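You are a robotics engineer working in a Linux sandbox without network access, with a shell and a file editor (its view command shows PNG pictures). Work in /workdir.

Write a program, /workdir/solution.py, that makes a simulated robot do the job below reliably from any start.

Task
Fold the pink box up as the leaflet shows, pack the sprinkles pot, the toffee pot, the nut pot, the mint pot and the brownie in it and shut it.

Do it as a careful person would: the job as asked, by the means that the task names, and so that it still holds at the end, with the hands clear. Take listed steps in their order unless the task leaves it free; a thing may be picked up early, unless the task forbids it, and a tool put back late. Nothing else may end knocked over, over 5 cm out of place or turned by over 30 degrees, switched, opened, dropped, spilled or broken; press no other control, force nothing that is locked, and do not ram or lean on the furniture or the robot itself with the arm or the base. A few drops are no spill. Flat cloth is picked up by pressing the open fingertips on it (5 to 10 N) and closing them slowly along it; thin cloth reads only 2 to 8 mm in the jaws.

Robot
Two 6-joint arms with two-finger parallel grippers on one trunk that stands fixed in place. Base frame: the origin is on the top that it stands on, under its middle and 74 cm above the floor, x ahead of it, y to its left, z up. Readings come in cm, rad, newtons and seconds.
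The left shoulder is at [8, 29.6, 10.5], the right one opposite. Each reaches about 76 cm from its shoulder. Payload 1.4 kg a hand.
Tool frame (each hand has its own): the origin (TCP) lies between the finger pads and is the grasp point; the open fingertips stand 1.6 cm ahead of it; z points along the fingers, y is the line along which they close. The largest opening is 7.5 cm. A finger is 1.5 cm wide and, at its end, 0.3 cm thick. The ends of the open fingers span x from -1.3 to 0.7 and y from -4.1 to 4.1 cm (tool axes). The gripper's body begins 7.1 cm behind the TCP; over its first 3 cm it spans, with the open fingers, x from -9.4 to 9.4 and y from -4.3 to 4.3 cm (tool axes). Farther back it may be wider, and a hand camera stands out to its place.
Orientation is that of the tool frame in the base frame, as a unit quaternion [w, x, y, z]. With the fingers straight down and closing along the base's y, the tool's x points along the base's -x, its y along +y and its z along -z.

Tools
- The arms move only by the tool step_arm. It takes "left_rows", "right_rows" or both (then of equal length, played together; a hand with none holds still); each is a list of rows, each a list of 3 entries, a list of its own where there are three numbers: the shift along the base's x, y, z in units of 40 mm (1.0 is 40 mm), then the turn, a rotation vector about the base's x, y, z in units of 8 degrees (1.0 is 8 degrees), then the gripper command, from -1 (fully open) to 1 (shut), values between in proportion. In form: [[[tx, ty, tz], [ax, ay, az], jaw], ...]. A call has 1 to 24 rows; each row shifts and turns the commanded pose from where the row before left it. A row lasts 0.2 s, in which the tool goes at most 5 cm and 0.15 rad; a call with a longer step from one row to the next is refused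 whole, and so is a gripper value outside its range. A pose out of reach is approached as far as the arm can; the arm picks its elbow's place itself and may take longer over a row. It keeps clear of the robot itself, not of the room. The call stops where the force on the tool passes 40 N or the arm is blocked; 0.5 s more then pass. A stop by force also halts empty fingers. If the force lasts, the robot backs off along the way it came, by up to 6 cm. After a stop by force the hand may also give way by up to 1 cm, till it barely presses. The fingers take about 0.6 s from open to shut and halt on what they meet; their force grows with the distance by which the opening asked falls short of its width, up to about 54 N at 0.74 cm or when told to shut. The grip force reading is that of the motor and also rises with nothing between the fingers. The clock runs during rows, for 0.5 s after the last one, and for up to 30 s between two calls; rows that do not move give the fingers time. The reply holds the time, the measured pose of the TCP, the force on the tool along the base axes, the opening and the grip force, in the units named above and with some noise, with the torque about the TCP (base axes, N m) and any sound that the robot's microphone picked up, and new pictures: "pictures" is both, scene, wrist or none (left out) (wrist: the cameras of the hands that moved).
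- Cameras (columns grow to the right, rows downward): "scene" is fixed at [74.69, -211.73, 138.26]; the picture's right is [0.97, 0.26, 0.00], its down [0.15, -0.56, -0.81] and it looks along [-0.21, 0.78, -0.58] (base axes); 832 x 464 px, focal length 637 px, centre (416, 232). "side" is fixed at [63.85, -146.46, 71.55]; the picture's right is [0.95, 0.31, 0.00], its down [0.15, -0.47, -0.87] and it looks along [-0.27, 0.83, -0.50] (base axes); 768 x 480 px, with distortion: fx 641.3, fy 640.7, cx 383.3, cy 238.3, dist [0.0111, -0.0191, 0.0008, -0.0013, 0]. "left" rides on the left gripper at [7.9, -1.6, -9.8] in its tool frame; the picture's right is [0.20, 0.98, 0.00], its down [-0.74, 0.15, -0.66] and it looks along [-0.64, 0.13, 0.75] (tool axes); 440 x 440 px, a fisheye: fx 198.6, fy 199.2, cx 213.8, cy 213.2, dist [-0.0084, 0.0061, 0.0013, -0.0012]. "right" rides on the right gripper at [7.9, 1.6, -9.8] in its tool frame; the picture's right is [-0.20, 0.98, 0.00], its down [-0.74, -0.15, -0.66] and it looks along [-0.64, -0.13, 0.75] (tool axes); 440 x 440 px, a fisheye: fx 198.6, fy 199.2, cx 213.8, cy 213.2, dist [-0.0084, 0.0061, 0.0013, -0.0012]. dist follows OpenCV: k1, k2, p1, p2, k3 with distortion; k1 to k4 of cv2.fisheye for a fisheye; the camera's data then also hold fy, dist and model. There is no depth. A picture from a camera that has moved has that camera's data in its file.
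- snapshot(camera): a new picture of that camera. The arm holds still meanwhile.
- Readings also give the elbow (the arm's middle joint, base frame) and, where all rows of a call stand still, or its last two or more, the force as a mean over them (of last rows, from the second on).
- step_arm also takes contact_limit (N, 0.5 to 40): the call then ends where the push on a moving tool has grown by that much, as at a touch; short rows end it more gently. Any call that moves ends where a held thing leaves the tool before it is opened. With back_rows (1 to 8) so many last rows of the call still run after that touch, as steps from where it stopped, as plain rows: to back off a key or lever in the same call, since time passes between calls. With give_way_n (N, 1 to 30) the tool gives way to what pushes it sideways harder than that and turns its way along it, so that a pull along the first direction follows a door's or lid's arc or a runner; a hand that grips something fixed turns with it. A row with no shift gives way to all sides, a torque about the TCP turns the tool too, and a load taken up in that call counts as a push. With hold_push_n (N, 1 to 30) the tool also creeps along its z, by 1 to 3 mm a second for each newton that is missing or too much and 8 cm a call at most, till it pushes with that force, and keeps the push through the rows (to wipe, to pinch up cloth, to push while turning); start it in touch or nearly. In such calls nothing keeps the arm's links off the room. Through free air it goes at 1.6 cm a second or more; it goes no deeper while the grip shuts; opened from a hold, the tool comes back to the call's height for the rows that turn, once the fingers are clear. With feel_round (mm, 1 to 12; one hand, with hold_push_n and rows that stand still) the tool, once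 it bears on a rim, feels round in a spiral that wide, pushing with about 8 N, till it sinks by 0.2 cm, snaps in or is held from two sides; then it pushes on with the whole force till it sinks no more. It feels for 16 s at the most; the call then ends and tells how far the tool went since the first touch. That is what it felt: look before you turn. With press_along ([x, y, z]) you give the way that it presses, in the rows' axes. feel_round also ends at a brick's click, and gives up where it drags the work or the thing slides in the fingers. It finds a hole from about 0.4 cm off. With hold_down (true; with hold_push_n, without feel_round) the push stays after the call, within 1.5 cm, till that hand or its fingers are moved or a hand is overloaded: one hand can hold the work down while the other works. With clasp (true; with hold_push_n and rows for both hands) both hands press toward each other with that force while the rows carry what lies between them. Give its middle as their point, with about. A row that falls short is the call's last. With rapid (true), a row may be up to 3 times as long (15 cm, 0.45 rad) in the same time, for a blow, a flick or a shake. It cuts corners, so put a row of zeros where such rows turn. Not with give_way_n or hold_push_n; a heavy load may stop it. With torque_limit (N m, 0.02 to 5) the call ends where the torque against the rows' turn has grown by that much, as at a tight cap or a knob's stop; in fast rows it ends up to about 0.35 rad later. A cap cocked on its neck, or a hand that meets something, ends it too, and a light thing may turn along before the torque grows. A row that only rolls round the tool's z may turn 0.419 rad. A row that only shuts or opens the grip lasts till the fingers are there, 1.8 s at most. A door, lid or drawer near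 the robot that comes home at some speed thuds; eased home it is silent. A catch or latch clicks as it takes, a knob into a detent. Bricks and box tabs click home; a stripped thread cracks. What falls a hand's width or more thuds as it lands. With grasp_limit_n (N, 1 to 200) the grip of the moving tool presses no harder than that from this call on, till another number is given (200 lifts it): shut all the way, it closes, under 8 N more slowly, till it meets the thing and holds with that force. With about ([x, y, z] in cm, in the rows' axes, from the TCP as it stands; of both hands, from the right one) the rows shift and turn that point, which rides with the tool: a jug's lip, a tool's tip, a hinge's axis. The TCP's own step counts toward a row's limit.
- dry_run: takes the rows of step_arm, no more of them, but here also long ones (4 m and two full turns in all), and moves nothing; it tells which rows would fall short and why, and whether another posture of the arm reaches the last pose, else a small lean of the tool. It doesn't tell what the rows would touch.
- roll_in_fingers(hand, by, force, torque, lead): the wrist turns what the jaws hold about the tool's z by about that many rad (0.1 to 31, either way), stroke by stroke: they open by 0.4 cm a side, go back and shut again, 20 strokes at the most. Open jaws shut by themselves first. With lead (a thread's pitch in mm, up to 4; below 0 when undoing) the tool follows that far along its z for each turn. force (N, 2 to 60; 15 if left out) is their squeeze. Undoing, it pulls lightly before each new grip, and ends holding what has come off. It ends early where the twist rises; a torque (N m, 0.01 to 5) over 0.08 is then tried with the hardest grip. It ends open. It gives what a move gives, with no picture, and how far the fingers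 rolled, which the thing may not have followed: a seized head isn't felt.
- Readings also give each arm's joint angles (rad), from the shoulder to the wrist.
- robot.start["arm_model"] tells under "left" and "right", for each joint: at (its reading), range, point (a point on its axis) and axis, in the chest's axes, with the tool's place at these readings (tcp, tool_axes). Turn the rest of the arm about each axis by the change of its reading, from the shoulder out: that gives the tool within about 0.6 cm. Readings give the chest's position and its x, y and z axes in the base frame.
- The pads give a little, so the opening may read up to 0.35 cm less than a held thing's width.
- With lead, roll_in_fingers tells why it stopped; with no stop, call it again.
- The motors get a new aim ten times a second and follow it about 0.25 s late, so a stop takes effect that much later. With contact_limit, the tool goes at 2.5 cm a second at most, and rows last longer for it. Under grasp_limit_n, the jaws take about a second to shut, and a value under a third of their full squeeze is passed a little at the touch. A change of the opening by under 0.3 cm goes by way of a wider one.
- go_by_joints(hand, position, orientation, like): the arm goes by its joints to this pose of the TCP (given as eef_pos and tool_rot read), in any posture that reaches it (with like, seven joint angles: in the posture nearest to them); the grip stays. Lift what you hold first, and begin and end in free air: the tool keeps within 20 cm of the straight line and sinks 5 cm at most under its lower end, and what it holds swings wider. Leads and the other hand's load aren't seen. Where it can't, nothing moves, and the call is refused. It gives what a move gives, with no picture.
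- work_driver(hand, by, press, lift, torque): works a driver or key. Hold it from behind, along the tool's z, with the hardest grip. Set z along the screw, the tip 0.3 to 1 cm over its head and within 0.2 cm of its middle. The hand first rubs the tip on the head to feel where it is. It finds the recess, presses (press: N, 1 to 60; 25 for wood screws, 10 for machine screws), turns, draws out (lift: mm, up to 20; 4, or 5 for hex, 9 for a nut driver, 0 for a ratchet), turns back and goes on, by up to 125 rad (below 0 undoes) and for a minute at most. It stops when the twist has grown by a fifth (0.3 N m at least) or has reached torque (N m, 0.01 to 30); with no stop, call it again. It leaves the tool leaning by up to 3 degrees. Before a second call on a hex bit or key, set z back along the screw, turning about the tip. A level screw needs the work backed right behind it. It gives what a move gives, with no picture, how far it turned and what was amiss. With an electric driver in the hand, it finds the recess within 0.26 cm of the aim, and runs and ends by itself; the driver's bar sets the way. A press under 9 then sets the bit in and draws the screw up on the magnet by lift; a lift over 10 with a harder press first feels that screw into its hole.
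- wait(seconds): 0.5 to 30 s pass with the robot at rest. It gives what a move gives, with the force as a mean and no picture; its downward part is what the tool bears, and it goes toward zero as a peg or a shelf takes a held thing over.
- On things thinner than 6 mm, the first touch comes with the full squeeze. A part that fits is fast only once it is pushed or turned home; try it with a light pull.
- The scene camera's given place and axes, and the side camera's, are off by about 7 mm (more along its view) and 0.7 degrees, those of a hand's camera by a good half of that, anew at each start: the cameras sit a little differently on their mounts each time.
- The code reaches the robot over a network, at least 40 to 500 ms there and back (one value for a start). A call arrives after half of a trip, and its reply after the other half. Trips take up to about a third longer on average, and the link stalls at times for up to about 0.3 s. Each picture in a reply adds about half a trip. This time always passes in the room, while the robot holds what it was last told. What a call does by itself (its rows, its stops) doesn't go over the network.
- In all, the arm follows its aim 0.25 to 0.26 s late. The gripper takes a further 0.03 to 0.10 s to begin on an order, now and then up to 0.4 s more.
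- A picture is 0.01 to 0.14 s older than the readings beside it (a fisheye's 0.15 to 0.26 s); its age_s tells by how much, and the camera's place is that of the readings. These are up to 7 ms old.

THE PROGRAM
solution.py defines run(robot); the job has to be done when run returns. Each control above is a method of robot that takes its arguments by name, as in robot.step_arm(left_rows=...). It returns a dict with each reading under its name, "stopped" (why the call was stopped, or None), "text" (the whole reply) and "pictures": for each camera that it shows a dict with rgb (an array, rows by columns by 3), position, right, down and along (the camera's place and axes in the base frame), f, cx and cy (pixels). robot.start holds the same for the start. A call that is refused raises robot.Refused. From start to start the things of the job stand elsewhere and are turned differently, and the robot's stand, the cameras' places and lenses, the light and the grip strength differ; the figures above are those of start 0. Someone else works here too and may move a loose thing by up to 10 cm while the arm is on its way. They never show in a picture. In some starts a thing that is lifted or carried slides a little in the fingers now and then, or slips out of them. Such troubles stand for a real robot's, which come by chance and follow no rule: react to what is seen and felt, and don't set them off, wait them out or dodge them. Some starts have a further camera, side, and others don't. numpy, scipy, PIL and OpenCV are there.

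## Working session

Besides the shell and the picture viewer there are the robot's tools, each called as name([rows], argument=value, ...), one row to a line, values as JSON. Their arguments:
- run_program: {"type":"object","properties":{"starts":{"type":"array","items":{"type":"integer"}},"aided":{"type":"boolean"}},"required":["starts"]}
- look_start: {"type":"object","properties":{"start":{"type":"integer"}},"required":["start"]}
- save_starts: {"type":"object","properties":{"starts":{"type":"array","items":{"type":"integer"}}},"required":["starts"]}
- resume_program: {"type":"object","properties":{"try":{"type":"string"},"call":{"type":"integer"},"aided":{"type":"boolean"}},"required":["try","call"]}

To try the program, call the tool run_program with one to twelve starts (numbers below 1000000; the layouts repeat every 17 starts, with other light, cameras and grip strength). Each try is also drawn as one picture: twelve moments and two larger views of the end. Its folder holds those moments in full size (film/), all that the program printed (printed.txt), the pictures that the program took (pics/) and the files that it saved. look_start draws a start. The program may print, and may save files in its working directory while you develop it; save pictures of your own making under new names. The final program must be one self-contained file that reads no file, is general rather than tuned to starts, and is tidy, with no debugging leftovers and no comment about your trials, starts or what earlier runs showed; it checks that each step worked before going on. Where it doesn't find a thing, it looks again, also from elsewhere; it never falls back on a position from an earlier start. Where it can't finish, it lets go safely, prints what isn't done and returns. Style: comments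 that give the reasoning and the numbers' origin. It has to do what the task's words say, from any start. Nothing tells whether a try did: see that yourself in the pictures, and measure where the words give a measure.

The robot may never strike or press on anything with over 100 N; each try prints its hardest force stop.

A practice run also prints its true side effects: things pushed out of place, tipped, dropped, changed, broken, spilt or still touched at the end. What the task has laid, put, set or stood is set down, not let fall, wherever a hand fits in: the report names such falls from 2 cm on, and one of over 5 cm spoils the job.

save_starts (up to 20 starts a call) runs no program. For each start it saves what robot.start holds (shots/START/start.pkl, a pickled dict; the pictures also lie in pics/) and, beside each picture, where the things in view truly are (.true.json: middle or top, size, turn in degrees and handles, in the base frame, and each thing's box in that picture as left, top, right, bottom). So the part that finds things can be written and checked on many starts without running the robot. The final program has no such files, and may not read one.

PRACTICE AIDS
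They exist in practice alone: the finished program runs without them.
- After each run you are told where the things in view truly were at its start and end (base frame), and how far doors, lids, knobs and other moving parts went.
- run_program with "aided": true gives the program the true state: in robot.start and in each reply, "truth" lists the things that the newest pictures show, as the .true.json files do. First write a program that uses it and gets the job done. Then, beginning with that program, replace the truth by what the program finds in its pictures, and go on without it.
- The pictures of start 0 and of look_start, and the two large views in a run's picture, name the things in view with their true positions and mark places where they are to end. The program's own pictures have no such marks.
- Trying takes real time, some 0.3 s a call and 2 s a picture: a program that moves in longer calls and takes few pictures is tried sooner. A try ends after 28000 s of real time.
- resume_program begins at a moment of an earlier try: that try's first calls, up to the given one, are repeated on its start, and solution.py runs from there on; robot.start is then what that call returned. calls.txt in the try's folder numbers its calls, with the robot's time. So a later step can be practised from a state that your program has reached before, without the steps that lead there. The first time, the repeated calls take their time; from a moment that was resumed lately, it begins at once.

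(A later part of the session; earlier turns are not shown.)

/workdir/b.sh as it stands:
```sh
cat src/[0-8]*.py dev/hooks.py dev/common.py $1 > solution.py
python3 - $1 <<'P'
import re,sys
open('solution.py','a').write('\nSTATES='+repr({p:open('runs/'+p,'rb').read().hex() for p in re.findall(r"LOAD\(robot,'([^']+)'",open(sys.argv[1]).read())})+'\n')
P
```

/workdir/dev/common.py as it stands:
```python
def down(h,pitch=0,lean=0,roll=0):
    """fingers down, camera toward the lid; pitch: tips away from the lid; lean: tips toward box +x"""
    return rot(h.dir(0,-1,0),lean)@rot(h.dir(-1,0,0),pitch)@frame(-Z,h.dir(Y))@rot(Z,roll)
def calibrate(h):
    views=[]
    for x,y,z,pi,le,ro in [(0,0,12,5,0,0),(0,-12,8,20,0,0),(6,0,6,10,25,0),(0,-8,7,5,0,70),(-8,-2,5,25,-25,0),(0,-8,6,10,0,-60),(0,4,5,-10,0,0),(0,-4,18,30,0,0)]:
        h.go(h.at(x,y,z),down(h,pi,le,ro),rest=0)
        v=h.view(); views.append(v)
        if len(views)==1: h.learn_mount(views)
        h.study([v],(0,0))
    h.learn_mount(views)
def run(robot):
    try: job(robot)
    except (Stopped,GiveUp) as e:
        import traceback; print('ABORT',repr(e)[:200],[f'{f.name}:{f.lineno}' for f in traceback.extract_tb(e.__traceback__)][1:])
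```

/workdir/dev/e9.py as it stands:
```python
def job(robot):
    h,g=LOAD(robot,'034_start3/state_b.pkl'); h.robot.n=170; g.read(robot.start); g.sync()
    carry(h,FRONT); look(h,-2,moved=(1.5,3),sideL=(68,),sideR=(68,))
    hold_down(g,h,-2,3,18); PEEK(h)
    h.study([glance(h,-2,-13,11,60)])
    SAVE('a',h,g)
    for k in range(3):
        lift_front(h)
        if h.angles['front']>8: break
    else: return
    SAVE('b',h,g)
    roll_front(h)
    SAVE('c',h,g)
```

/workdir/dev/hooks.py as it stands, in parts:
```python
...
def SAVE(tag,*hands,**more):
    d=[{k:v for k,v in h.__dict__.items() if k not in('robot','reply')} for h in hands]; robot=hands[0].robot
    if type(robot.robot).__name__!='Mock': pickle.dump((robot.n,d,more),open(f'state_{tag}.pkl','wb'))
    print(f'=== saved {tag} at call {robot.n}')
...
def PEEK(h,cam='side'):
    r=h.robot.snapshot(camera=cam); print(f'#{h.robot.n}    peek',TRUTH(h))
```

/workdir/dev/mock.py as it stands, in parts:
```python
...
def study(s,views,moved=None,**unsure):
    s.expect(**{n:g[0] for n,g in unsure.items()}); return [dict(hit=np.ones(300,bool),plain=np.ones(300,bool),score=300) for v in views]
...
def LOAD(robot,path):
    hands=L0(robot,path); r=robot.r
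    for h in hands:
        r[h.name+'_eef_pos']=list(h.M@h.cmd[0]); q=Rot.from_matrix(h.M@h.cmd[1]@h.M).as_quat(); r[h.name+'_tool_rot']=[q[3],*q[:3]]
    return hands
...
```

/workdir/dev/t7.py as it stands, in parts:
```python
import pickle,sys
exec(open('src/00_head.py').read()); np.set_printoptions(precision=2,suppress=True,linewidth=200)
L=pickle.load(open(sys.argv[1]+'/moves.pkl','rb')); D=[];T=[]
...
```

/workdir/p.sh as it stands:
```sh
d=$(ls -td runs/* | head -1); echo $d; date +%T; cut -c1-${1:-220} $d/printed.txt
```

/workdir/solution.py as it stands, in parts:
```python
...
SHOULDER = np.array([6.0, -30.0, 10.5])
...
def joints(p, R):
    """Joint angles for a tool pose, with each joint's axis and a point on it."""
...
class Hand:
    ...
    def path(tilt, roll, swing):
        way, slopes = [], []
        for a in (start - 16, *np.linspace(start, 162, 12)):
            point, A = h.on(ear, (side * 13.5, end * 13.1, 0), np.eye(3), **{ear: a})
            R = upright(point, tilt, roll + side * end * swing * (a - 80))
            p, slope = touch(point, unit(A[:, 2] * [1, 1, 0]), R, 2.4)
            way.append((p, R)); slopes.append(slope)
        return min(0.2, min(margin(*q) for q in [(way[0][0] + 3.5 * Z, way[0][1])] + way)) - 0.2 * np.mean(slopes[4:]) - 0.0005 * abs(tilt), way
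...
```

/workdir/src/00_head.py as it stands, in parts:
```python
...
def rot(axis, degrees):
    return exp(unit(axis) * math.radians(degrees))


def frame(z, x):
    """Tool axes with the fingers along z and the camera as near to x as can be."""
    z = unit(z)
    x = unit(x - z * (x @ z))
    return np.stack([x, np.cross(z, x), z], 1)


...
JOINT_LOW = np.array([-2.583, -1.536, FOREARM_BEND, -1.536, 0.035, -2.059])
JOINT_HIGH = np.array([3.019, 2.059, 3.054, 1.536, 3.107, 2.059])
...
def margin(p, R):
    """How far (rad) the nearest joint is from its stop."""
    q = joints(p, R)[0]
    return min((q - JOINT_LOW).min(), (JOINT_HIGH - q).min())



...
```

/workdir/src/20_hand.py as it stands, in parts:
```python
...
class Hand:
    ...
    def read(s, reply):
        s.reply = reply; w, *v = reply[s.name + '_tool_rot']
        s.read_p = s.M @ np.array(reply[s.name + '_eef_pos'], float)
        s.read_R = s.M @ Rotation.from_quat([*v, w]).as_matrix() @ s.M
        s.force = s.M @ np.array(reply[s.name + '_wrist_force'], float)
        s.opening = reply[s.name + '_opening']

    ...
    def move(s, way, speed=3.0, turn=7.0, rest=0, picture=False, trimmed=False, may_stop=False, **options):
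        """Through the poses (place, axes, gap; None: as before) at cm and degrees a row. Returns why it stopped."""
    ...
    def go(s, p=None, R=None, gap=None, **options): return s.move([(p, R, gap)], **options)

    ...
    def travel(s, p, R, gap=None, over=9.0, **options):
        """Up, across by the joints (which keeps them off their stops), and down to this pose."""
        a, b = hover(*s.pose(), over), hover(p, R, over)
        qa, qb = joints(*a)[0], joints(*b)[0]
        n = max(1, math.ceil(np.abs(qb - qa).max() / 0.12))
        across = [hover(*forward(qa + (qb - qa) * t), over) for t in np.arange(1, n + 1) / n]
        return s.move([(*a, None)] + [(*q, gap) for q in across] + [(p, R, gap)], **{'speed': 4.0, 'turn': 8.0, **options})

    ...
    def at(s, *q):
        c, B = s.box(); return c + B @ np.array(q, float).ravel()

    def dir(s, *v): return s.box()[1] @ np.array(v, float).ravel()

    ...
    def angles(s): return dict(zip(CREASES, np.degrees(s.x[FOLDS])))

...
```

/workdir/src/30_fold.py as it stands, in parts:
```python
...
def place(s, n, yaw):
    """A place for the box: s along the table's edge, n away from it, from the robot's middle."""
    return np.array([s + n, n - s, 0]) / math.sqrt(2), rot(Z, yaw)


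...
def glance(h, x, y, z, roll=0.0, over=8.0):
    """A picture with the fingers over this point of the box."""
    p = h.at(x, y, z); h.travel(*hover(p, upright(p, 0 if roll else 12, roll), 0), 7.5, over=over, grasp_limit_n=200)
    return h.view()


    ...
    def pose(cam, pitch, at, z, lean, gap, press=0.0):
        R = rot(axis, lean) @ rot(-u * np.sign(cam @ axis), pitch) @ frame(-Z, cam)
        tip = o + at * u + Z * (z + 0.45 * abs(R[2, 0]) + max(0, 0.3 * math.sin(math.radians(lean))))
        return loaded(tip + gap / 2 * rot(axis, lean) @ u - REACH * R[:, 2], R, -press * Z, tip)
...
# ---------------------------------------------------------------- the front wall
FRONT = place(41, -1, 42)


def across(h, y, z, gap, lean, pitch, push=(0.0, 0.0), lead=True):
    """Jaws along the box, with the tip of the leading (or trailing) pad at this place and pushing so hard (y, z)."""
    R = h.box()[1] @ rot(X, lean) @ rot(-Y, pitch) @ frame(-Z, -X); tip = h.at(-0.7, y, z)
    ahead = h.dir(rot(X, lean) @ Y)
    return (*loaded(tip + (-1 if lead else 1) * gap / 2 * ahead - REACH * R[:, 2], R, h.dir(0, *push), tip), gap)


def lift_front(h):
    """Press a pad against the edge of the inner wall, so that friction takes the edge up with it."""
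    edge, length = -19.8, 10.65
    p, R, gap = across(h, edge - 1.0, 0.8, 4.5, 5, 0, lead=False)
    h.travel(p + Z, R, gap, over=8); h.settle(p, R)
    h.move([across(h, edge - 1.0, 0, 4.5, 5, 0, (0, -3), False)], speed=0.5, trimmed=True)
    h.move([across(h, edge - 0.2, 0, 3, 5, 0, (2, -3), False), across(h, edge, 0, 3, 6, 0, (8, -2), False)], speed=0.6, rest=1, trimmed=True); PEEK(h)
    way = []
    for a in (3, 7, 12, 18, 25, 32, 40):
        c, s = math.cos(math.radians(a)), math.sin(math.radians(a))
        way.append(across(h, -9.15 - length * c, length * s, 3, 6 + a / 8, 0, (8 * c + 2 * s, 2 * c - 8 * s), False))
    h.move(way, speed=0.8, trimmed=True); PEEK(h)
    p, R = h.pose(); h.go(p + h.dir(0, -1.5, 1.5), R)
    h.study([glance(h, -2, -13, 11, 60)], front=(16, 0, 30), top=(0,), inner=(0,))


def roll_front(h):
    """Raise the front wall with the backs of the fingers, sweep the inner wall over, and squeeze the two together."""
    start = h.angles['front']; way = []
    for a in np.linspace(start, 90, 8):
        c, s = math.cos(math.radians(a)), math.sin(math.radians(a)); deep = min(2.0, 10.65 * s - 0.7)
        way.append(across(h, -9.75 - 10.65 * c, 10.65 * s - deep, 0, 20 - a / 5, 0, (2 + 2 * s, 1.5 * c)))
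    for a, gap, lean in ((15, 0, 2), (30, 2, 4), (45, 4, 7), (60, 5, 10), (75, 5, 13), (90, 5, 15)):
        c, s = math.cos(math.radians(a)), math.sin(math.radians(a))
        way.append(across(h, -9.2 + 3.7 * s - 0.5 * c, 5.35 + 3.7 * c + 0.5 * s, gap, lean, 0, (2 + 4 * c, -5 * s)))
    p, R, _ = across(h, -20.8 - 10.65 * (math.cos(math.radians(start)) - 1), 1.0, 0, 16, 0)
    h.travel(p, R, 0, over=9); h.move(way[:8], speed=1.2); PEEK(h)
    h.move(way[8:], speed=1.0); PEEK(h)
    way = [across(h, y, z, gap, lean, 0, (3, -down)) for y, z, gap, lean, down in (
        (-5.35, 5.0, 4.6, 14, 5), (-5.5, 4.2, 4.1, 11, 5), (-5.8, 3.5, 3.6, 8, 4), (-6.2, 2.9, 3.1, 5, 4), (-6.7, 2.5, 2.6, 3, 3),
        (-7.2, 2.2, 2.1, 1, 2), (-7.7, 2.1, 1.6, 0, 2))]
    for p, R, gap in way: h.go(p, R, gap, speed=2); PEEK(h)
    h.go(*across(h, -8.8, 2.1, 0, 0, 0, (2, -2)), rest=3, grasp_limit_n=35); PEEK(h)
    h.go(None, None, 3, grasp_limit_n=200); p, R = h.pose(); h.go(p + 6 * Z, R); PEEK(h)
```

```bash
cd /workdir && python3 - <<'E'
p='src/30_fold.py'; s=open(p).read()
i=s.index("def across")
t=s[i:]
t=t.replace("def across(h, y, z, gap, lean, pitch, push=(0.0, 0.0), lead=True):","def across(h, y, z, gap, lean, push=(0.0, 0.0), lead=True):")
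t=t.replace("rot(-Y, pitch) @ frame(-Z, -X); tip = h.at(-0.7, y, z)","rot(-Y, 10) @ frame(-Z, -X); tip = h.at(-0.7, y, z + 0.08)")
t=t.replace("4.5, 5, 0, lead","4.5, 5, lead").replace(", 0, (",", (").replace("1.0, 0, 16, 0)","1.0, 0, 12)").replace("6 + a / 8","6").replace("20 - a / 5","14 - a / 7.5")
t=t.replace("h.travel(p + Z, R, gap, over=8)","h.travel(p + 0.5 * Z, R, gap, over=8)")
s=s[:i]+t
s=s.replace("FRONT = place(41, -1, 42)","FRONT = place(39.5, -1, 41)")
open(p,'w').write(s)
E
sed -i 's/hold_down(g,h,-2,3,18)/hold_down(g,h,-1.5,3.5,18)/' dev/e9.py
sed -n '/^def across/,$p' src/30_fold.py; sh b.sh dev/e9.py && python3 dev/mock.py 3
```

```text
def across(h, y, z, gap, lean, push=(0.0, 0.0), lead=True):
    """Jaws along the box, with the tip of the leading (or trailing) pad at this place and pushing so hard (y, z)."""
    R = h.box()[1] @ rot(X, lean) @ rot(-Y, 10) @ frame(-Z, -X); tip = h.at(-0.7, y, z + 0.08)
    ahead = h.dir(rot(X, lean) @ Y)
    return (*loaded(tip + (-1 if lead else 1) * gap / 2 * ahead - REACH * R[:, 2], R, h.dir(0, *push), tip), gap)


def lift_front(h):
    """Press a pad against the edge of the inner wall, so that friction takes the edge up with it."""
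    edge, length = -19.8, 10.65
    p, R, gap = across(h, edge - 1.0, 0.8, 4.5, 5, lead=False)
    h.travel(p + 0.5 * Z, R, gap, over=8); h.settle(p, R)
    h.move([across(h, edge - 1.0, 0, 4.5, 5, (0, -3), False)], speed=0.5, trimmed=True)
    h.move([across(h, edge - 0.2, 0, 3, 5, (2, -3), False), across(h, edge, 0, 3, 6, (8, -2), False)], speed=0.6, rest=1, trimmed=True); PEEK(h)
    way = []
    for a in (3, 7, 12, 18, 25, 32, 40):
        c, s = math.cos(math.radians(a)), math.sin(math.radians(a))
        way.append(across(h, -9.15 - length * c, length * s, 3, 6, (8 * c + 2 * s, 2 * c - 8 * s), False))
    h.move(way, speed=0.8, trimmed=True); PEEK(h)
    p, R = h.pose(); h.go(p + h.dir(0, -1.5, 1.5), R)
    h.study([glance(h, -2, -13, 11, 60)], front=(16, 0, 30), top=(0,), inner=(0,))


def roll_front(h):
    """Raise the front wall with the backs of the fingers, sweep the inner wall over, and squeeze the two together."""
    start = h.angles['front']; way = []
    for a in np.linspace(start, 90, 8):
        c, s = math.cos(math.radians(a)), math.sin(math.radians(a)); deep = min(2.0, 10.65 * s - 0.7)
        way.append(across(h, -9.75 - 10.65 * c, 10.65 * s - deep, 0, 14 - a / 7.5, (2 + 2 * s, 1.5 * c)))
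    for a, gap, lean in ((15, 0, 2), (30, 2, 4), (45, 4, 7), (60, 5, 10), (75, 5, 13), (90, 5, 15)):
        c, s = math.cos(math.radians(a)), math.sin(math.radians(a))
        way.append(across(h, -9.2 + 3.7 * s - 0.5 * c, 5.35 + 3.7 * c + 0.5 * s, gap, lean, (2 + 4 * c, -5 * s)))
    p, R, _ = across(h, -20.8 - 10.65 * (math.cos(math.radians(start)) - 1), 1.0, 0, 12)
    h.travel(p, R, 0, over=9); h.move(way[:8], speed=1.2); PEEK(h)
    h.move(way[8:], speed=1.0); PEEK(h)
    way = [across(h, y, z, gap, lean, (3, -down)) for y, z, gap, lean, down in (
        (-5.35, 5.0, 4.6, 14, 5), (-5.5, 4.2, 4.1, 11, 5), (-5.8, 3.5, 3.6, 8, 4), (-6.2, 2.9, 3.1, 5, 4), (-6.7, 2.5, 2.6, 3, 3),
        (-7.2, 2.2, 2.1, 1, 2), (-7.7, 2.1, 1.6, 0, 2))]
    for p, R, gap in way: h.go(p, R, gap, speed=2); PEEK(h)
    h.go(*across(h, -8.8, 2.1, 0, 0, (2, -2)), rest=3, grasp_limit_n=35); PEEK(h)
    h.go(None, None, 3, grasp_limit_n=200); p, R = h.pose(); h.go(p + 6 * Z, R); PEEK(h)
mock done
```

resume_program(try="034_start3", call=170, aided=true)

```text
start 3: the program ran to its end; ended at 353 s after 4 calls; force stops 0; side effects: kit box left side is still touched; picture: runs/035_start3/film.png
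truly, at the start (base frame, cm): pink box middle [28.0, -39.6, 0.2], turned 65.0 degrees; sprinkles pot middle [63.9, -45.2, 1.4], turned -133.0 degrees; pink box inside top [27.8, -39.6, 0.3], turned 65.0 degrees; toffee pot middle [25.9, -4.9, 1.4], turned -165.0 degrees; nut pot middle [50.9, -29.2, 1.4], turned 129.0 degrees; mint pot middle [53.1, -51.7, 1.4], turned 152.0 degrees; brownie middle [54.9, -60.0, 1.2], turned -46.0 degrees; pink box left side middle [23.2, -49.8, 0.2], turned to 0.0 degrees (shut 90.0, open 0.0); pink box left back ear middle [12.6, -44.8, 0.2], turned to 0.0 degrees (shut 90.0, open 0.0); black shaft seal middle [28.3, 15.6, 0.7], turned -43.0 degrees; pink box left front ear middle [33.8, -54.8, 0.2], turned to -0.0 degrees (shut 90.0, open 0.0); pink box back wall middle [17.4, -34.6, 0.2], turned to -0.0 degrees (shut 90.0, open 0.0); pink box left lid wing middle [2.6, -39.0, 0.2], turned to 0.0 degrees (shut 90.0, open 0.0); pink box front wall middle [38.6, -44.6, 0.2], turned to -0.0 degrees (shut 90.0, open 0.0); pink box lid middle [7.2, -29.9, 0.2], turned to 0.0 degrees (shut 90.0, open 0.0); pink box wall top middle [41.2, -45.9, 0.2], turned to -0.0 degrees (shut 90.0, open 0.0)
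truly, at the end (base frame, cm): pink box middle [29.6, -32.0, 0.2], turned 42.0 degrees; sprinkles pot middle [63.9, -45.2, 1.4], turned -133.0 degrees; pink box inside top [29.5, -31.9, 0.3], turned 42.0 degrees; toffee pot middle [25.9, -4.9, 1.4], turned -165.0 degrees; nut pot middle [50.9, -29.2, 1.4], turned 129.0 degrees; mint pot middle [55.3, -54.4, 1.4], turned 145.0 degrees; brownie middle [54.9, -60.2, 1.2], turned -46.0 degrees; pink box left side middle [22.3, -38.5, 2.5], turned to 65.7 degrees (shut 90.0, open 0.0); pink box left back ear middle [18.1, -29.8, 3.6], turned to 80.6 degrees (shut 90.0, open 0.0); pink box left front ear middle [30.2, -43.3, 3.7], turned to 88.8 degrees (shut 90.0, open 0.0); pink box back wall middle [21.8, -23.2, 0.2], turned to 0.2 degrees (shut 90.0, open 0.0); pink box front wall middle [37.4, -40.8, 0.2], turned to 0.2 degrees (shut 90.0, open 0.0); pink box wall top middle [39.3, -43.0, 0.3], turned to 0.1 degrees (shut 90.0, open 0.0); pink box right back ear middle [28.7, -20.4, 3.6], turned to 80.2 degrees (shut 90.0, open 0.0); pink box right front ear middle [40.8, -34.2, 3.7], turned to 85.5 degrees (shut 90.0, open 0.0); pink box right side middle [36.8, -25.6, 2.6], turned to 68.2 degrees (shut 90.0, open 0.0)
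truly, parts that move: pink box left side turns from 90 (shut) to 0 (open) degrees: 0 at the start, 0 to 75.2 on the way, 65.7 at the end; pink box left back ear turns from 90 (shut) to 0 (open) degrees: 0 at the start, -1.1 to 156.1 on the way, 80.6 at the end; pink box left front ear turns from 90 (shut) to 0 (open) degrees: -0 at the start, -2.5 to 170.8 on the way, 88.8 at the end; pink box back wall turns from 90 (shut) to 0 (open) degrees: -0 at the start, -0.2 to 0.2 on the way, 0.2 at the end; pink box left lid wing turns from 90 (shut) to 0 (open) degrees: 0 at the start, 0 to 0.1 on the way, 0.1 at the end; pink box front wall turns from 90 (shut) to 0 (open) degrees: -0 at the start, -0 to 0.2 on the way, 0.2 at the end; pink box lid turns from 90 (shut) to 0 (open) degrees: 0 at the start, 0 to 0.2 on the way, 0 at the end; pink box wall top turns from 90 (shut) to 0 (open) degrees: -0 at the start, -0 to 0.2 on the way, 0.1 at the end
#171r carry:679       t=346 box[-11.9    1.27   7.46] err[-0.2   0.68  0.24] r[0.8 0.6 0.7] F[0. 1. 1.] o=3.54/3.50 g=0.1  
#172r carry:679       t=348 box[-10.55   0.45   4.33] err[-0.21  0.47  0.27] r[0.3 0.2 0.7] F[-1. -1.  1.] o=3.54/3.50 g=0.1  
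#173r carry:680       t=350 box[-10.36   0.24   4.3 ] err[-0.02  0.28  0.24] r[ 0.  -0.1  0.1] F[-2. -2.  3.] o=0.21/0.00 g=35.3  
#174r carry:681       t=353 box[-9.56 13.57  4.34] err[0. 0. 0.] r[0. 0. 0.] F[-1. -4.  4.] o=0.21/0.00 g=35.1  ["right hand out of reach, approached as far as the arm can: row 10 (row 10: the arm would meet the robot's body; short by 1.1 cm and 0.0 rad)"]
ABORT Stopped('out of reach') ['job:874', 'carry:681', 'move:446']
```

```bash
cd /workdir && cat > dev/t9.py <<'E'
import sys,pickle,glob; sys.path.insert(0,'.')
from solution import *
out=[]
for f in sorted(glob.glob('runs/03[2-5]*/moves.pkl')):
    for i,(cmd,p,R,F,T,st) in enumerate(pickle.load(open(f,'rb'))):
        c=p+R@[7.9,1.6,-9.8]; out.append((np.hypot(*(c-SHOULDER)[:2]).round(1),c[2].round(1),f[5:8],i,joints(p,R)[0],p))
for o in sorted(out,key=lambda o:o[0])[:8]: print(*o)
E
python3 dev/t9.py
```

```text
8.3 12.3 035 3 [-0.85 -0.33  2.48  0.84  1.19  0.03] [ 21.49 -38.02   3.8 ]
12.5 22.9 034 3 [-0.87 -0.36  1.93  1.11  1.62 -0.02] [ 20.77 -48.83  17.68]
12.6 22.9 034 2 [-0.43 -0.35  1.93  1.11  1.61 -0.02] [ 27.44 -40.72  17.6 ]
12.9 5.3 032 61 [-0.07  0.04  2.55  0.31  2.62 -0.09] [ 25.32 -45.9    3.2 ]
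13.0 19.1 032 65 [-0.45 -0.17  2.03  1.11  1.6  -0.05] [ 25.94 -40.4   10.86]
13.3 23.2 034 4 [ 0.18 -0.37  1.92  1.07  1.56  0.01] [ 30.52 -25.24  18.71]
13.6 23.3 034 5 [ 1.31 -0.38  1.92  1.06  1.57  0.01] [12.56 -5.57 18.98]
13.9 22.3 034 31 [ 0.06 -0.37  1.97  1.    1.29 -0.09] [ 31.31 -24.32  18.25]
```

```bash
cd /workdir && python3 - <<'E'
p='src/00_head.py'; s=open(p).read()
s=s.replace('''    """How far (rad) the nearest joint is from its stop."""
    q = joints(p, R)[0]
    return min((q - JOINT_LOW).min(), (JOINT_HIGH - q).min())''','''    """How far (rad) the nearest joint is from its stop, or the hand's camera from the arm's own foot (15 cm count as 1)."""
    q = joints(p, R)[0]; camera = p + R @ [7.9, 1.6, -9.8] - SHOULDER
    return min((q - JOINT_LOW).min(), (JOINT_HIGH - q).min(), (math.hypot(*camera[:2]) - 9.5) / 15)''')
open(p,'w').write(s)
E
sh b.sh dev/e9.py && python3 dev/mock.py 3
```

```text
mock done
```

resume_program(try="034_start3", call=170, aided=true)

```text
start 3: the program ran to its end; ended at 440 s after 61 calls; force stops 0; side effects: kit box is still touched; picture: runs/036_start3/film.png
truly, at the start (base frame, cm): pink box middle [28.0, -39.6, 0.2], turned 65.0 degrees; sprinkles pot middle [63.9, -45.2, 1.4], turned -133.0 degrees; pink box inside top [27.8, -39.6, 0.3], turned 65.0 degrees; toffee pot middle [25.9, -4.9, 1.4], turned -165.0 degrees; nut pot middle [50.9, -29.2, 1.4], turned 129.0 degrees; mint pot middle [53.1, -51.7, 1.4], turned 152.0 degrees; brownie middle [54.9, -60.0, 1.2], turned -46.0 degrees; pink box left side middle [23.2, -49.8, 0.2], turned to 0.0 degrees (shut 90.0, open 0.0); pink box left back ear middle [12.6, -44.8, 0.2], turned to 0.0 degrees (shut 90.0, open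 0.0); black shaft seal middle [28.3, 15.6, 0.7], turned -43.0 degrees; pink box left front ear middle [33.8, -54.8, 0.2], turned to -0.0 degrees (shut 90.0, open 0.0); pink box back wall middle [17.4, -34.6, 0.2], turned to -0.0 degrees (shut 90.0, open 0.0); pink box left lid wing middle [2.6, -39.0, 0.2], turned to 0.0 degrees (shut 90.0, open 0.0); pink box front wall middle [38.6, -44.6, 0.2], turned to -0.0 degrees (shut 90.0, open 0.0); pink box lid middle [7.2, -29.9, 0.2], turned to 0.0 degrees (shut 90.0, open 0.0); pink box wall top middle [41.2, -45.9, 0.2], turned to -0.0 degrees (shut 90.0, open 0.0)
truly, at the end (base frame, cm): pink box middle [27.5, -32.9, 0.2], turned 42.0 degrees; sprinkles pot middle [63.9, -45.2, 1.4], turned -133.0 degrees; pink box inside top [27.4, -32.8, 0.3], turned 42.0 degrees; toffee pot middle [25.9, -4.9, 1.4], turned -165.0 degrees; nut pot middle [50.9, -29.2, 1.4], turned 129.0 degrees; mint pot middle [55.3, -54.4, 1.4], turned 145.0 degrees; brownie middle [54.9, -60.2, 1.2], turned -46.0 degrees; pink box back wall middle [19.6, -24.2, 0.2], turned to 0.3 degrees (shut 90.0, open 0.0); pink box left back ear middle [15.9, -30.8, 3.6], turned to 80.3 degrees (shut 90.0, open 0.0); pink box left front ear middle [28.3, -44.2, 3.7], turned to 88.4 degrees (shut 90.0, open 0.0); pink box right back ear middle [26.4, -21.3, 3.6], turned to 80.0 degrees (shut 90.0, open 0.0); pink box front wall middle [35.4, -41.5, 0.6], turned to 10.0 degrees (shut 90.0, open 0.0); pink box right front ear middle [38.7, -34.9, 3.6], turned to 85.0 degrees (shut 90.0, open 0.0); pink box left side middle [20.3, -39.4, 2.5], turned to 65.3 degrees (shut 90.0, open 0.0); pink box wall top middle [37.3, -43.6, 1.1], turned to 1.1 degrees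 (shut 90.0, open 0.0); pink box right side middle [34.6, -26.4, 2.5], turned to 68.0 degrees (shut 90.0, open 0.0)
truly, parts that move: pink box left side turns from 90 (shut) to 0 (open) degrees: 0 at the start, 0 to 65.3 on the way, 65.3 at the end; pink box left back ear turns from 90 (shut) to 0 (open) degrees: 0 at the start, 0 to 80.6 on the way, 80.3 at the end; pink box left front ear turns from 90 (shut) to 0 (open) degrees: -0 at the start, -0 to 88.8 on the way, 88.4 at the end; pink box back wall turns from 90 (shut) to 0 (open) degrees: -0 at the start, -0 to 0.4 on the way, 0.3 at the end; pink box left lid wing turns from 90 (shut) to 0 (open) degrees: 0 at the start, 0 to 0 on the way, 0 at the end; pink box front wall turns from 90 (shut) to 0 (open) degrees: -0 at the start, -0 to 25.9 on the way, 10 at the end; pink box lid turns from 90 (shut) to 0 (open) degrees: 0 at the start, -0.3 to 0 on the way, -0.3 at the end; pink box wall top turns from 90 (shut) to 0 (open) degrees: -0 at the start, -0.9 to 13.2 on the way, 1.1 at the end
.0/0.00 g=43.2  
#210    peek BOX[27.4,-32.6,0.2] 42 tilt0 earBL=80 earBR=80 earFL=88 earFR=85 front=10 sideL=65 sideR=68
#211r roll_front:778  t=425 box[-1.23 -7.92  7.11] err[-0.24  0.24  0.39] r[-0.4  0.7 -0.5] F[-1.  1.  1.] o=5.0/5.00 g=0.1  
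#212    peek BOX[27.4,-32.7,0.2] 42 tilt0 earBL=80 earBR=80 earFL=88 earFR=85 front=10 sideL=65
#213r roll_front:782  t=427 box[-1.29 -7.22  6.24] err[-0.23  0.18  0.2 ] r[-0.1  0.4  0.4] F[ 0. -3.  1.] o=4.6/4.60 g=0.0  
#214    peek BOX[27.4,-32.7,0.2] 42 tilt0 earBL=80 earBR=80 earFL=88 earFR=85 front=10 sideL=65
#215r roll_front:782  t=428 box[-1.12 -6.84  5.59] err[-0.02  0.27  0.17] r[ 0.2 -0.5  0.7] F[ 1. -3. -0.] o=4.07/4.10 g=0.0  
#216    peek BOX[27.4,-32.7,0.2] 42 tilt0 earBL=80 earBR=80 earFL=88 earFR=85 front=10 sideL=65
#217r roll_front:782  t=430 box[-1.21 -6.64  5.03] err[-0.06  0.29  0.14] r[ 0.  -0.3  0.8] F[-0. -1.  0.] o=3.61/3.60 g=0.1  
#218    peek BOX[27.5,-32.7,0.2] 42 tilt0 earBL=80 earBR=80 earFL=88 earFR=85 front=10 sideL=65
#219r roll_front:782  t=431 box[-1.29 -6.47  4.57] err[-0.11  0.43  0.19] r[ 1.  -0.1  0.7] F[ 0. -3. -0.] o=3.1/3.10 g=0.0  
#220    peek BOX[27.5,-32.7,0.2] 42 tilt0 earBL=80 earBR=80 earFL=88 earFR=85 front=10 sideL=65
#221r roll_front:782  t=433 box[-1.19 -6.74  4.26] err[0.01 0.28 0.2 ] r[ 0.4 -0.3  0.7] F[ 0. -1. -0.] o=2.57/2.60 g=0.0  
#222    peek BOX[27.5,-32.8,0.2] 42 tilt0 earBL=80 earBR=80 earFL=88 earFR=85 front=10 sideL=65
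#223r roll_front:782  t=434 box[-1.27 -6.91  4.01] err[-0.06  0.27  0.2 ] r[0.4 0.  0.6] F[ 0. -3. -0.] o=2.08/2.10 g=0.0  
#224    peek BOX[27.5,-32.8,0.2] 42 tilt0 earBL=80 earBR=80 earFL=88 earFR=85 front=10 sideL=65
#225r roll_front:782  t=436 box[-1.27 -7.09  3.9 ] err[-0.05  0.29  0.19] r[ 0.4 -0.3  0.4] F[ 1. -1. -1.] o=1.6/1.60 g=0.1  
#226    peek BOX[27.5,-32.8,0.2] 42 tilt0 earBL=80 earBR=80 earFL=88 earFR=85 front=10 sideL=65
#227r roll_front:783  t=437 box[-1.2  -7.59  3.89] err[-0.05  0.43  0.17] r[ 0.5 -0.1  0.2] F[ 0.  1. -0.] o=0.0/0.00 g=24.2  
#228    peek BOX[27.5,-32.9,0.2] 42 tilt0 earBL=80 earBR=80 earFL=88 earFR=85 front=10 sideL=65
#229r roll_front:784  t=439 box[-1.2  -7.65  3.88] err[-0.06  0.38  0.15] r[ 0.3 -0.3  0.1] F[ 1. -1.  0.] o=3.0/3.00 g=0.0  
#230r roll_front:784  t=440 box[-1.08 -7.9   9.91] err[ 0.11 -0.23  0.03] r[-0.9 -0.6 -0.1] F[ 0.  2. -2.] o=3.0/3.00 g=0.1  
#231    peek BOX[27.5,-32.9,0.2] 42 tilt0 earBL=80 earBR=80 earFL=88 earFR=85 front=10 sideL=65 sideR=68
=== saved c at call 231
```

```bash
cd /workdir; sh p.sh 190 | sed -n '9,44p' | sed 's/earBL=80 //;s/earBR=80 //;s/earFL=8. //;s/earFR=8. //'; ls runs/036_start3/pics | grep side.png | head -7; ls runs/036_start3/fit*
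```

```text
#177r job:874         t=357 box[-0.11 -1.95 11.06] err[-0.13  0.07  0.06] r[ 0.   0.9 -0.5] F[ 3. -2.  1.] o=7.47/7.50 g=0.1  
#179r job:874         t=363 box[-0.22 -1.81 11.14] err[-0.23  0.2   0.14] r[-0.4  0.2 -0.7] F[ 2. -1.  2.] o=7.47/7.50 g=0.0  
#180    fit r 76/87+204/273 182/194+237/307 box[ 27.6 -29.7] 42.7 sideL=66~0.6 sideR=71~0.5 | T: BOX[26.7,-30.2,0.2] 42 tilt0 sideL=65 sideR=68
#181r hold_down:689   t=367 box[ 4.21  1.11 17.94] err[-0.44  0.13 -0.02] r[-0.   1.1  0.7] F[ 0. -1. -1.] o=7.47/7.50 g=0.1  
#182r hold_down:689   t=370 box[-17.33  -9.83  17.97] err[-0.16  0.38  0.01] r[ 0.8  0.4 -0.4] F[-0.  1. -1.] o=7.47/7.50 g=0.2  
#183l hold_down:689   t=371 box[-13.02  36.95  17.72] err[ 0.01  0.12 -0.21] r[-0.  -0.6 -0.1] F[-0.  0. -1.] o=7.5/7.50 g=0.1  
#184l hold_down:689   t=372 box[-14.01  36.55  17.83] err[ 0.08  0.26 -0.1 ] r[-0.1 -0.5  0.3] F[-1.  1. -2.] o=7.5/7.50 g=0.1  
#186l hold_down:693   t=376 box[-1.78 10.93 12.1 ] err[0.17 0.18 0.13] r[-0.5 -0.8  1.3] F[-3.  5. -2.] o=7.5/7.50 g=0.1  
#188l hold_down:693   t=379 box[1.3  4.47 4.23] err[-0.19  0.95 -0.74] r[1.9 0.5 1. ] F[ 2. -6.  0.] o=7.5/7.50 g=0.0  
#189    fit l 203/240+289/351 103/105+287/342 100/101+140/183 box[26.7 29.7] 137.0  | T: BOX[26.7,-30.2,0.2] 42 tilt0 sideL=65 sideR=68
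#190l hold_down:698   t=382 box[0.76 5.23 2.05] err[-0.29  0.83 -0.12] r[1.2 0.1 0.5] F[ 1. -3.  1.] o=0.0/0.00 g=42.4  
#191l hold_down:699   t=387 box[1.48 3.87 1.42] err[ 0.43 -0.53 -0.74] r[-3.1 -2.1  0.6] F[-2.  4. 18.] o=0.0/0.00 g=41.4  
#192    peek BOX[27.3,-32.0,0.2] 42 tilt0 sideL=65 sideR=68
#193r job:876         t=390 box[ -2.1  -12.81  11.18] err[-0.11  0.22  0.18] r[-0.  -0.2  1.1] F[-2.  2. -1.] o=7.47/7.50 g=0.0  
#194    fit r 126/135+95/134 box[ 28.1 -31.6] 42.6  | T: BOX[27.3,-32.1,0.2] 42 tilt0 sideL=65 sideR=68
=== saved a at call 194
#195r lift_front:755  t=396 box[ -1.55 -18.06   3.8 ] err[-0.56  0.66  0.55] r[ 0.7  0.9 -0.4] F[-0. -0.  1.] o=4.52/4.50 g=0.0  
#196r lift_front:755  t=397 box[ -1.39 -18.45   3.17] err[-0.4   0.26  0.42] r[-0.2  0.5 -0.5] F[ 0. -0.  1.] o=4.52/4.50 g=0.1  
#197r lift_front:755  t=398 box[ -0.96 -18.68   2.62] err[-0.37  0.31  0.29] r[-0.3  0.9 -0.3] F[-1.  2. -0.] o=4.52/4.50 g=0.1  
#198r lift_front:755  t=399 box[ -0.87 -18.79   2.71] err[-0.25  0.23  0.25] r[-0.5  0.7 -0.2] F[-1.  2. -0.] o=4.52/4.50 g=0.1  
#199r lift_front:755  t=400 box[ -0.94 -18.89   2.76] err[-0.2   0.06  0.27] r[-0.6  0.4 -0.1] F[-1.  4. -0.] o=4.52/4.50 g=0.1  
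#200r lift_front:756  t=401 box[ -1.04 -18.6    1.97] err[-0.29  0.25  0.45] r[-0.2  0.3 -0.1] F[0. 1. 2.] o=4.52/4.50 g=0.1  
#201r lift_front:757  t=403 box[ -0.82 -18.4    1.91] err[ 0.3  -2.81  0.15] r[-7.5 -0.7  2.2] F[ 1. -9.  6.] o=3.08/3.00 g=2.4  
#202    peek BOX[27.3,-32.4,0.2] 42 tilt0 sideL=65 sideR=68
#203r lift_front:762  t=406 box[ -0.82 -16.     8.37] err[ 0.26 -2.57 -0.19] r[-6.6 -0.9  2.1] F[ 0. -8.  2.] o=3.08/3.00 g=2.6  
#204    peek BOX[27.3,-32.4,0.1] 42 tilt0 front=26 inner=12 sideL=65 top=13
#205r lift_front:763  t=408 box[ -0.74 -17.4   10.12] err[0.07 0.11 0.25] r[-0.4 -0.2 -0.3] F[-1.  5. -1.] o=3.01/3.00 g=0.0  
#206r lift_front:764  t=412 box[ -1.98 -12.77  11.11] err[0.01 0.25 0.1 ] r[ 0.8 -0.2  1.1] F[ 1. -4.  1.] o=7.48/7.50 g=0.1  
#207    fit r 139/139+84/136 box[ 28.3 -32.1] 42.4 front=11~1.2 top=-5~5.5 inner=-3~5.5 | T: BOX[27.4,-32.5,0.2] 42 tilt0 front=7 sideL=65 sideR=68
=== saved b at call 207
#208r roll_front:777  t=419 box[ -1.23 -20.7    3.28] err[-0.24  0.28  0.56] r[-0.1  0.5 -0.4] F[-0. -0.  1.] o=0.0/0.00 g=43.7  
#209r roll_front:777  t=423 box[-1.28 -8.07 10.52] err[-0.04  0.29  0.12] r[ 0.6 -0.3  0.7] F[ 1. -2.  0.] o=0.0/0.00 g=43.2  
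#210    peek BOX[27.4,-32.6,0.2] 42 tilt0 front=10 sideL=65 sideR=68
#211r roll_front:778  t=425 box[-1.23 -7.92  7.11] err[-0.24  0.24  0.39] r[-0.4  0.7 -0.5] F[-1.  1.  1.] o=5.0/5.00 g=0.1  
#212    peek BOX[27.4,-32.7,0.2] 42 tilt0 front=10 sideL=65
#213r roll_front:782  t=427 box[-1.29 -7.22  6.24] err[-0.23  0.18  0.2 ] r[-0.1  0.4  0.4] F[ 0. -3.  1.] o=4.6/4.60 g=0.0  
238_side.png
249_side.png
251_side.png
258_side.png
260_side.png
262_side.png
264_side.png
runs/036_start3/fit180.jpg
runs/036_start3/fit189.jpg
runs/036_start3/fit194.jpg
runs/036_start3/fit207.jpg
```

```bash
cd /workdir && python3 - <<'E'
p='src/30_fold.py'; s=open(p).read()
s=s.replace('''    for a in (3, 7, 12, 18, 25, 32, 40):
        c, s = math.cos(math.radians(a)), math.sin(math.radians(a))
        way.append(across(h, -9.15 - length * c, length * s, 3, 6, (8 * c + 2 * s, 2 * c - 8 * s), False))
    h.move(way, speed=0.8, trimmed=True); PEEK(h)
    p, R = h.pose(); h.go(p + h.dir(0, -1.5, 1.5), R)
    h.study([glance(h, -2, -13, 11, 60)], front=(16, 0, 30), top=(0,), inner=(0,))''','''    for a, push in ((3, 8), (7, 8), (12, 8), (18, 8), (25, 8), (32, 7), (40, 6), (48, 5), (56, 4), (64, 3), (72, 2), (80, 2)):
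        c, s = math.cos(math.radians(a)), math.sin(math.radians(a)); r = length - max(0, a - 40) / 20
        way.append(across(h, -9.15 - r * c, r * s, 3, 6, (push * c + 2 * s, 2 * c - push * s), False))
    h.move(way, speed=1.0, trimmed=True); PEEK(h)
    h.move([across(h, -15.5, 8, 4, 0, lead=False), across(h, -19.5, 9, 5, -15, lead=False)], speed=1.5)
    h.study([glance(h, -2, -13, 12, 60, 10)], front=(35, 10, 0), top=(3,), inner=(3,))''')
s=s.replace('''    p, R, _ = across(h, -20.8 - 10.65 * (math.cos(math.radians(start)) - 1), 1.0, 0, 12)
    h.travel(p, R, 0, over=9)''','''    p, R, _ = way[0]; p = p + h.dir(0, -2.5, -0.5)
    h.travel(p, R, 0, over=10.5)''')
s=s.replace("deep = min(2.0, 10.65 * s - 0.7)","deep = 2.0")
open(p,'w').write(s)
E
cat > dev/e9.py <<'E'
def job(robot):
    h,g=LOAD(robot,'036_start3/state_a.pkl')
    for k in range(3):
        lift_front(h)
        if h.angles['front']>17: break
    else: return
    SAVE('b',h,g)
    roll_front(h)
    SAVE('c',h,g)
E
sh b.sh dev/e9.py && python3 dev/mock.py 3
```

```text
mock done
```

resume_program(try="036_start3", call=194, aided=true)

```text
start 3: the program ran to its end; ended at 460 s after 33 calls; force stops 0; side effects: kit box is still touched; picture: runs/037_start3/film.png
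truly, at the start (base frame, cm): pink box middle [28.0, -39.6, 0.2], turned 65.0 degrees; sprinkles pot middle [63.9, -45.2, 1.4], turned -133.0 degrees; pink box inside top [27.8, -39.6, 0.3], turned 65.0 degrees; toffee pot middle [25.9, -4.9, 1.4], turned -165.0 degrees; nut pot middle [50.9, -29.2, 1.4], turned 129.0 degrees; mint pot middle [53.1, -51.7, 1.4], turned 152.0 degrees; brownie middle [54.9, -60.0, 1.2], turned -46.0 degrees; pink box left side middle [23.2, -49.8, 0.2], turned to 0.0 degrees (shut 90.0, open 0.0); pink box left back ear middle [12.6, -44.8, 0.2], turned to 0.0 degrees (shut 90.0, open 0.0); black shaft seal middle [28.3, 15.6, 0.7], turned -43.0 degrees; pink box left front ear middle [33.8, -54.8, 0.2], turned to -0.0 degrees (shut 90.0, open 0.0); pink box back wall middle [17.4, -34.6, 0.2], turned to -0.0 degrees (shut 90.0, open 0.0); pink box left lid wing middle [2.6, -39.0, 0.2], turned to 0.0 degrees (shut 90.0, open 0.0); pink box front wall middle [38.6, -44.6, 0.2], turned to -0.0 degrees (shut 90.0, open 0.0); pink box lid middle [7.2, -29.9, 0.2], turned to 0.0 degrees (shut 90.0, open 0.0); pink box wall top middle [41.2, -45.9, 0.2], turned to -0.0 degrees (shut 90.0, open 0.0)
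truly, at the end (base frame, cm): pink box middle [27.6, -33.2, 0.2], turned 42.0 degrees; sprinkles pot middle [63.9, -45.2, 1.4], turned -133.0 degrees; pink box inside top [27.5, -33.0, 0.3], turned 42.0 degrees; toffee pot middle [25.9, -4.9, 1.4], turned -165.0 degrees; nut pot middle [50.9, -29.2, 1.4], turned 129.0 degrees; mint pot middle [55.3, -54.4, 1.4], turned 145.0 degrees; brownie middle [54.9, -60.2, 1.2], turned -46.0 degrees; pink box back wall middle [19.6, -24.5, 0.2], turned to 0.3 degrees (shut 90.0, open 0.0); pink box left back ear middle [16.0, -31.1, 3.6], turned to 80.3 degrees (shut 90.0, open 0.0); pink box right back ear middle [26.4, -21.6, 3.6], turned to 80.0 degrees (shut 90.0, open 0.0); pink box left side middle [20.4, -39.7, 2.5], turned to 65.3 degrees (shut 90.0, open 0.0); pink box left front ear middle [28.4, -44.5, 3.7], turned to 88.3 degrees (shut 90.0, open 0.0); pink box right side middle [34.7, -26.7, 2.5], turned to 68.0 degrees (shut 90.0, open 0.0); pink box front wall middle [35.5, -41.8, 0.2], turned to 0.3 degrees (shut 90.0, open 0.0); pink box wall top middle [37.4, -43.9, 0.2], turned to -0.3 degrees (shut 90.0, open 0.0); pink box right front ear middle [38.8, -35.2, 3.6], turned to 85.0 degrees (shut 90.0, open 0.0)
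truly, parts that move: pink box left side turns from 90 (shut) to 0 (open) degrees: 0 at the start, 0 to 65.3 on the way, 65.3 at the end; pink box left back ear turns from 90 (shut) to 0 (open) degrees: 0 at the start, 0 to 80.6 on the way, 80.3 at the end; pink box left front ear turns from 90 (shut) to 0 (open) degrees: -0 at the start, -0 to 88.8 on the way, 88.3 at the end; pink box back wall turns from 90 (shut) to 0 (open) degrees: -0 at the start, -0 to 0.4 on the way, 0.3 at the end; pink box left lid wing turns from 90 (shut) to 0 (open) degrees: 0 at the start, 0 to 0 on the way, 0 at the end; pink box front wall turns from 90 (shut) to 0 (open) degrees: -0 at the start, -0 to 0.5 on the way, 0.3 at the end; pink box lid turns from 90 (shut) to 0 (open) degrees: 0 at the start, -0.3 to 0 on the way, -0.3 at the end; pink box wall top turns from 90 (shut) to 0 (open) degrees: -0 at the start, -0.3 to 0.1 on the way, -0.3 at the end
=421 box[ -1.02 -18.72   2.62] err[-0.33  0.29  0.32] r[-0.   0.5 -0.2] F[-1.  3. -0.] o=4.48/4.50 g=0.0  
#209r lift_front:756  t=422 box[ -1.03 -18.59   1.96] err[-0.34  0.31  0.64] r[-0.3  0.4 -0.2] F[ 0. -0.  7.] o=4.48/4.50 g=0.1  
#210r lift_front:757  t=424 box[ -0.95 -18.28   1.89] err[ 0.1  -2.65  0.33] r[-7.2 -0.5  2.1] F[-1. -6.  6.] o=3.02/3.00 g=2.4  
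#211    peek BOX[27.5,-32.8,0.2] 42 tilt0 earBL=80 earBR=80 earFL=88 sideL=65 sideR=68
#212r lift_front:762  t=429 box[-0.92 -8.5  10.2 ] err[-0.1   0.28  0.25] r[ 0.4 -0.2  1. ] F[ 1. -3.  1.] o=3.01/3.00 g=0.0  
#213    peek BOX[27.5,-32.8,0.2] 42 tilt0 earBL=80 earBR=80 earFL=88 earFR=85 sideL=65 sideR=68
#214r lift_front:763  t=431 box[ -1.15 -16.    10.12] err[-0.16  0.66  0.07] r[ 1.8 -0.1 -0.1] F[ 1. -3.  1.] o=4.99/5.00 g=0.0  
#215r lift_front:764  t=436 box[ -1.97 -12.96  12.35] err[0.02 0.06 0.34] r[-0.1 -0.3  1. ] F[-0.  3. -2.] o=7.48/7.50 g=0.1  
#216    fit r 143/144+103/157 box[ 28.4 -32.5] 42.5 front=4~1.3 top=-6~5.5 inner=-2~5.6 | T: BOX[27.5,-32.9,0.2] 42 tilt0 earBL=80 earBR=80 earFL=88 earFR=85 sideL=65 sideR=68
#217r lift_front:755  t=442 box[ -1.38 -18.1    3.91] err[-0.39  0.62  0.67] r[ 0.9  1.  -0.7] F[-1.  0.  1.] o=4.49/4.50 g=0.0  
#218r lift_front:755  t=443 box[ -1.19 -18.53   3.24] err[-0.2   0.19  0.5 ] r[-0.1  0.7 -0.4] F[-0.  0.  1.] o=4.49/4.50 g=0.1  
#219r lift_front:755  t=444 box[ -1.02 -18.77   2.75] err[-0.22  0.14  0.5 ] r[-0.3  0.4 -0.2] F[-0. -0.  1.] o=4.49/4.50 g=0.1  
#220r lift_front:756  t=445 box[ -1.02 -18.62   1.91] err[-0.22  0.18  0.65] r[-0.2  0.5 -0.2] F[-1.  1.  6.] o=4.49/4.50 g=0.1  
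#221r lift_front:757  t=447 box[ -0.87 -18.17   1.85] err[ 0.28 -2.65  0.35] r[-7.2 -0.7  2.2] F[-0. -4.  8.] o=3.01/3.00 g=1.8  
#222    peek BOX[27.5,-33.0,0.2] 42 tilt0 earBL=80 earBR=80 earFL=88 sideL=65 sideR=68
#223r lift_front:762  t=452 box[-0.99 -8.46 10.23] err[-0.07  0.21  0.33] r[ 0.2 -0.1  0.6] F[ 0. -2.  0.] o=2.96/3.00 g=0.0  
#224    peek BOX[27.5,-33.1,0.2] 42 tilt0 earBL=80 earBR=80 earFL=88 earFR=85 sideL=65 sideR=68
#225r lift_front:763  t=455 box[ -1.02 -15.93  10.12] err[-0.03  0.73  0.06] r[1.7 0.1 0.1] F[ 2. -2.  0.] o=4.97/5.00 g=0.0  
#226r lift_front:764  t=459 box[ -1.91 -12.89  12.39] err[0.08 0.13 0.39] r[-0.2 -0.5  1.2] F[-0.  3. -1.] o=7.47/7.50 g=0.0  
#227    fit r 142/146+104/157 box[ 28.4 -32.8] 42.6 front=5~1.3 top=-6~5.5 inner=-3~5.6 | T: BOX[27.6,-33.2,0.2] 42 tilt0 earBL=80 earBR=80 earFL=88 earFR=85 sideL=65 sideR=68
```

```bash
cd /workdir; sh p.sh 190 | sed -n '8,24p' | sed 's/earBL=80 //;s/earBR=80 //'
```

```text
#200    peek BOX[27.3,-32.3,0.2] 42 tilt0 earFL=88 sideL=65 sideR=68
#201r lift_front:762  t=406 box[-0.84 -8.53 10.2 ] err[-0.07  0.25  0.19] r[ 0.3 -0.1  0.9] F[ 2. -2.  1.] o=3.02/3.00 g=0.1  
#202    peek BOX[27.3,-32.4,0.2] 42 tilt0 earFL=88 earFR=85 sideL=65 sideR=68
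#203r lift_front:763  t=408 box[ -1.18 -15.94  10.09] err[-0.19  0.72  0.04] r[ 1.7 -0.  -0.1] F[ 1. -3.  1.] o=5.01/5.00 g=0.1  
#204r lift_front:764  t=412 box[ -1.98 -12.91  12.32] err[0.01 0.11 0.32] r[-0.3 -0.4  1.2] F[-0.  2. -1.] o=7.47/7.50 g=0.1  
#205    fit r 141/142+96/158 box[ 28.2 -32.1] 42.5 front=6~1.3 top=-7~5.5 inner=-3~5.7 | T: BOX[27.4,-32.5,0.2] 42 tilt0 earFL=88 earFR=85 sideL=65 sideR=68
#206r lift_front:755  t=419 box[ -1.48 -17.92   3.79] err[-0.49  0.8   0.55] r[ 0.8  0.8 -0.4] F[-1.  1.  1.] o=4.48/4.50 g=0.0  
#207r lift_front:755  t=420 box[ -1.29 -18.43   3.19] err[-0.3   0.29  0.45] r[-0.3  0.5 -0.4] F[0. 1. 1.] o=4.48/4.50 g=0.2  
#208r lift_front:755  t=421 box[ -1.02 -18.72   2.62] err[-0.33  0.29  0.32] r[-0.   0.5 -0.2] F[-1.  3. -0.] o=4.48/4.50 g=0.0  
#209r lift_front:756  t=422 box[ -1.03 -18.59   1.96] err[-0.34  0.31  0.64] r[-0.3  0.4 -0.2] F[ 0. -0.  7.] o=4.48/4.50 g=0.1  
#210r lift_front:757  t=424 box[ -0.95 -18.28   1.89] err[ 0.1  -2.65  0.33] r[-7.2 -0.5  2.1] F[-1. -6.  6.] o=3.02/3.00 g=2.4  
#211    peek BOX[27.5,-32.8,0.2] 42 tilt0 earFL=88 sideL=65 sideR=68
#212r lift_front:762  t=429 box[-0.92 -8.5  10.2 ] err[-0.1   0.28  0.25] r[ 0.4 -0.2  1. ] F[ 1. -3.  1.] o=3.01/3.00 g=0.0  
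#213    peek BOX[27.5,-32.8,0.2] 42 tilt0 earFL=88 earFR=85 sideL=65 sideR=68
#214r lift_front:763  t=431 box[ -1.15 -16.    10.12] err[-0.16  0.66  0.07] r[ 1.8 -0.1 -0.1] F[ 1. -3.  1.] o=4.99/5.00 g=0.0  
#215r lift_front:764  t=436 box[ -1.97 -12.96  12.35] err[0.02 0.06 0.34] r[-0.1 -0.3  1. ] F[-0.  3. -2.] o=7.48/7.50 g=0.1  
#216    fit r 143/144+103/157 box[ 28.4 -32.5] 42.5 front=4~1.3 top=-6~5.5 inner=-2~5.6 | T: BOX[27.5,-32.9,0.2] 42 tilt0 earFL=88 earFR=85 sideL=65 sideR=68
```

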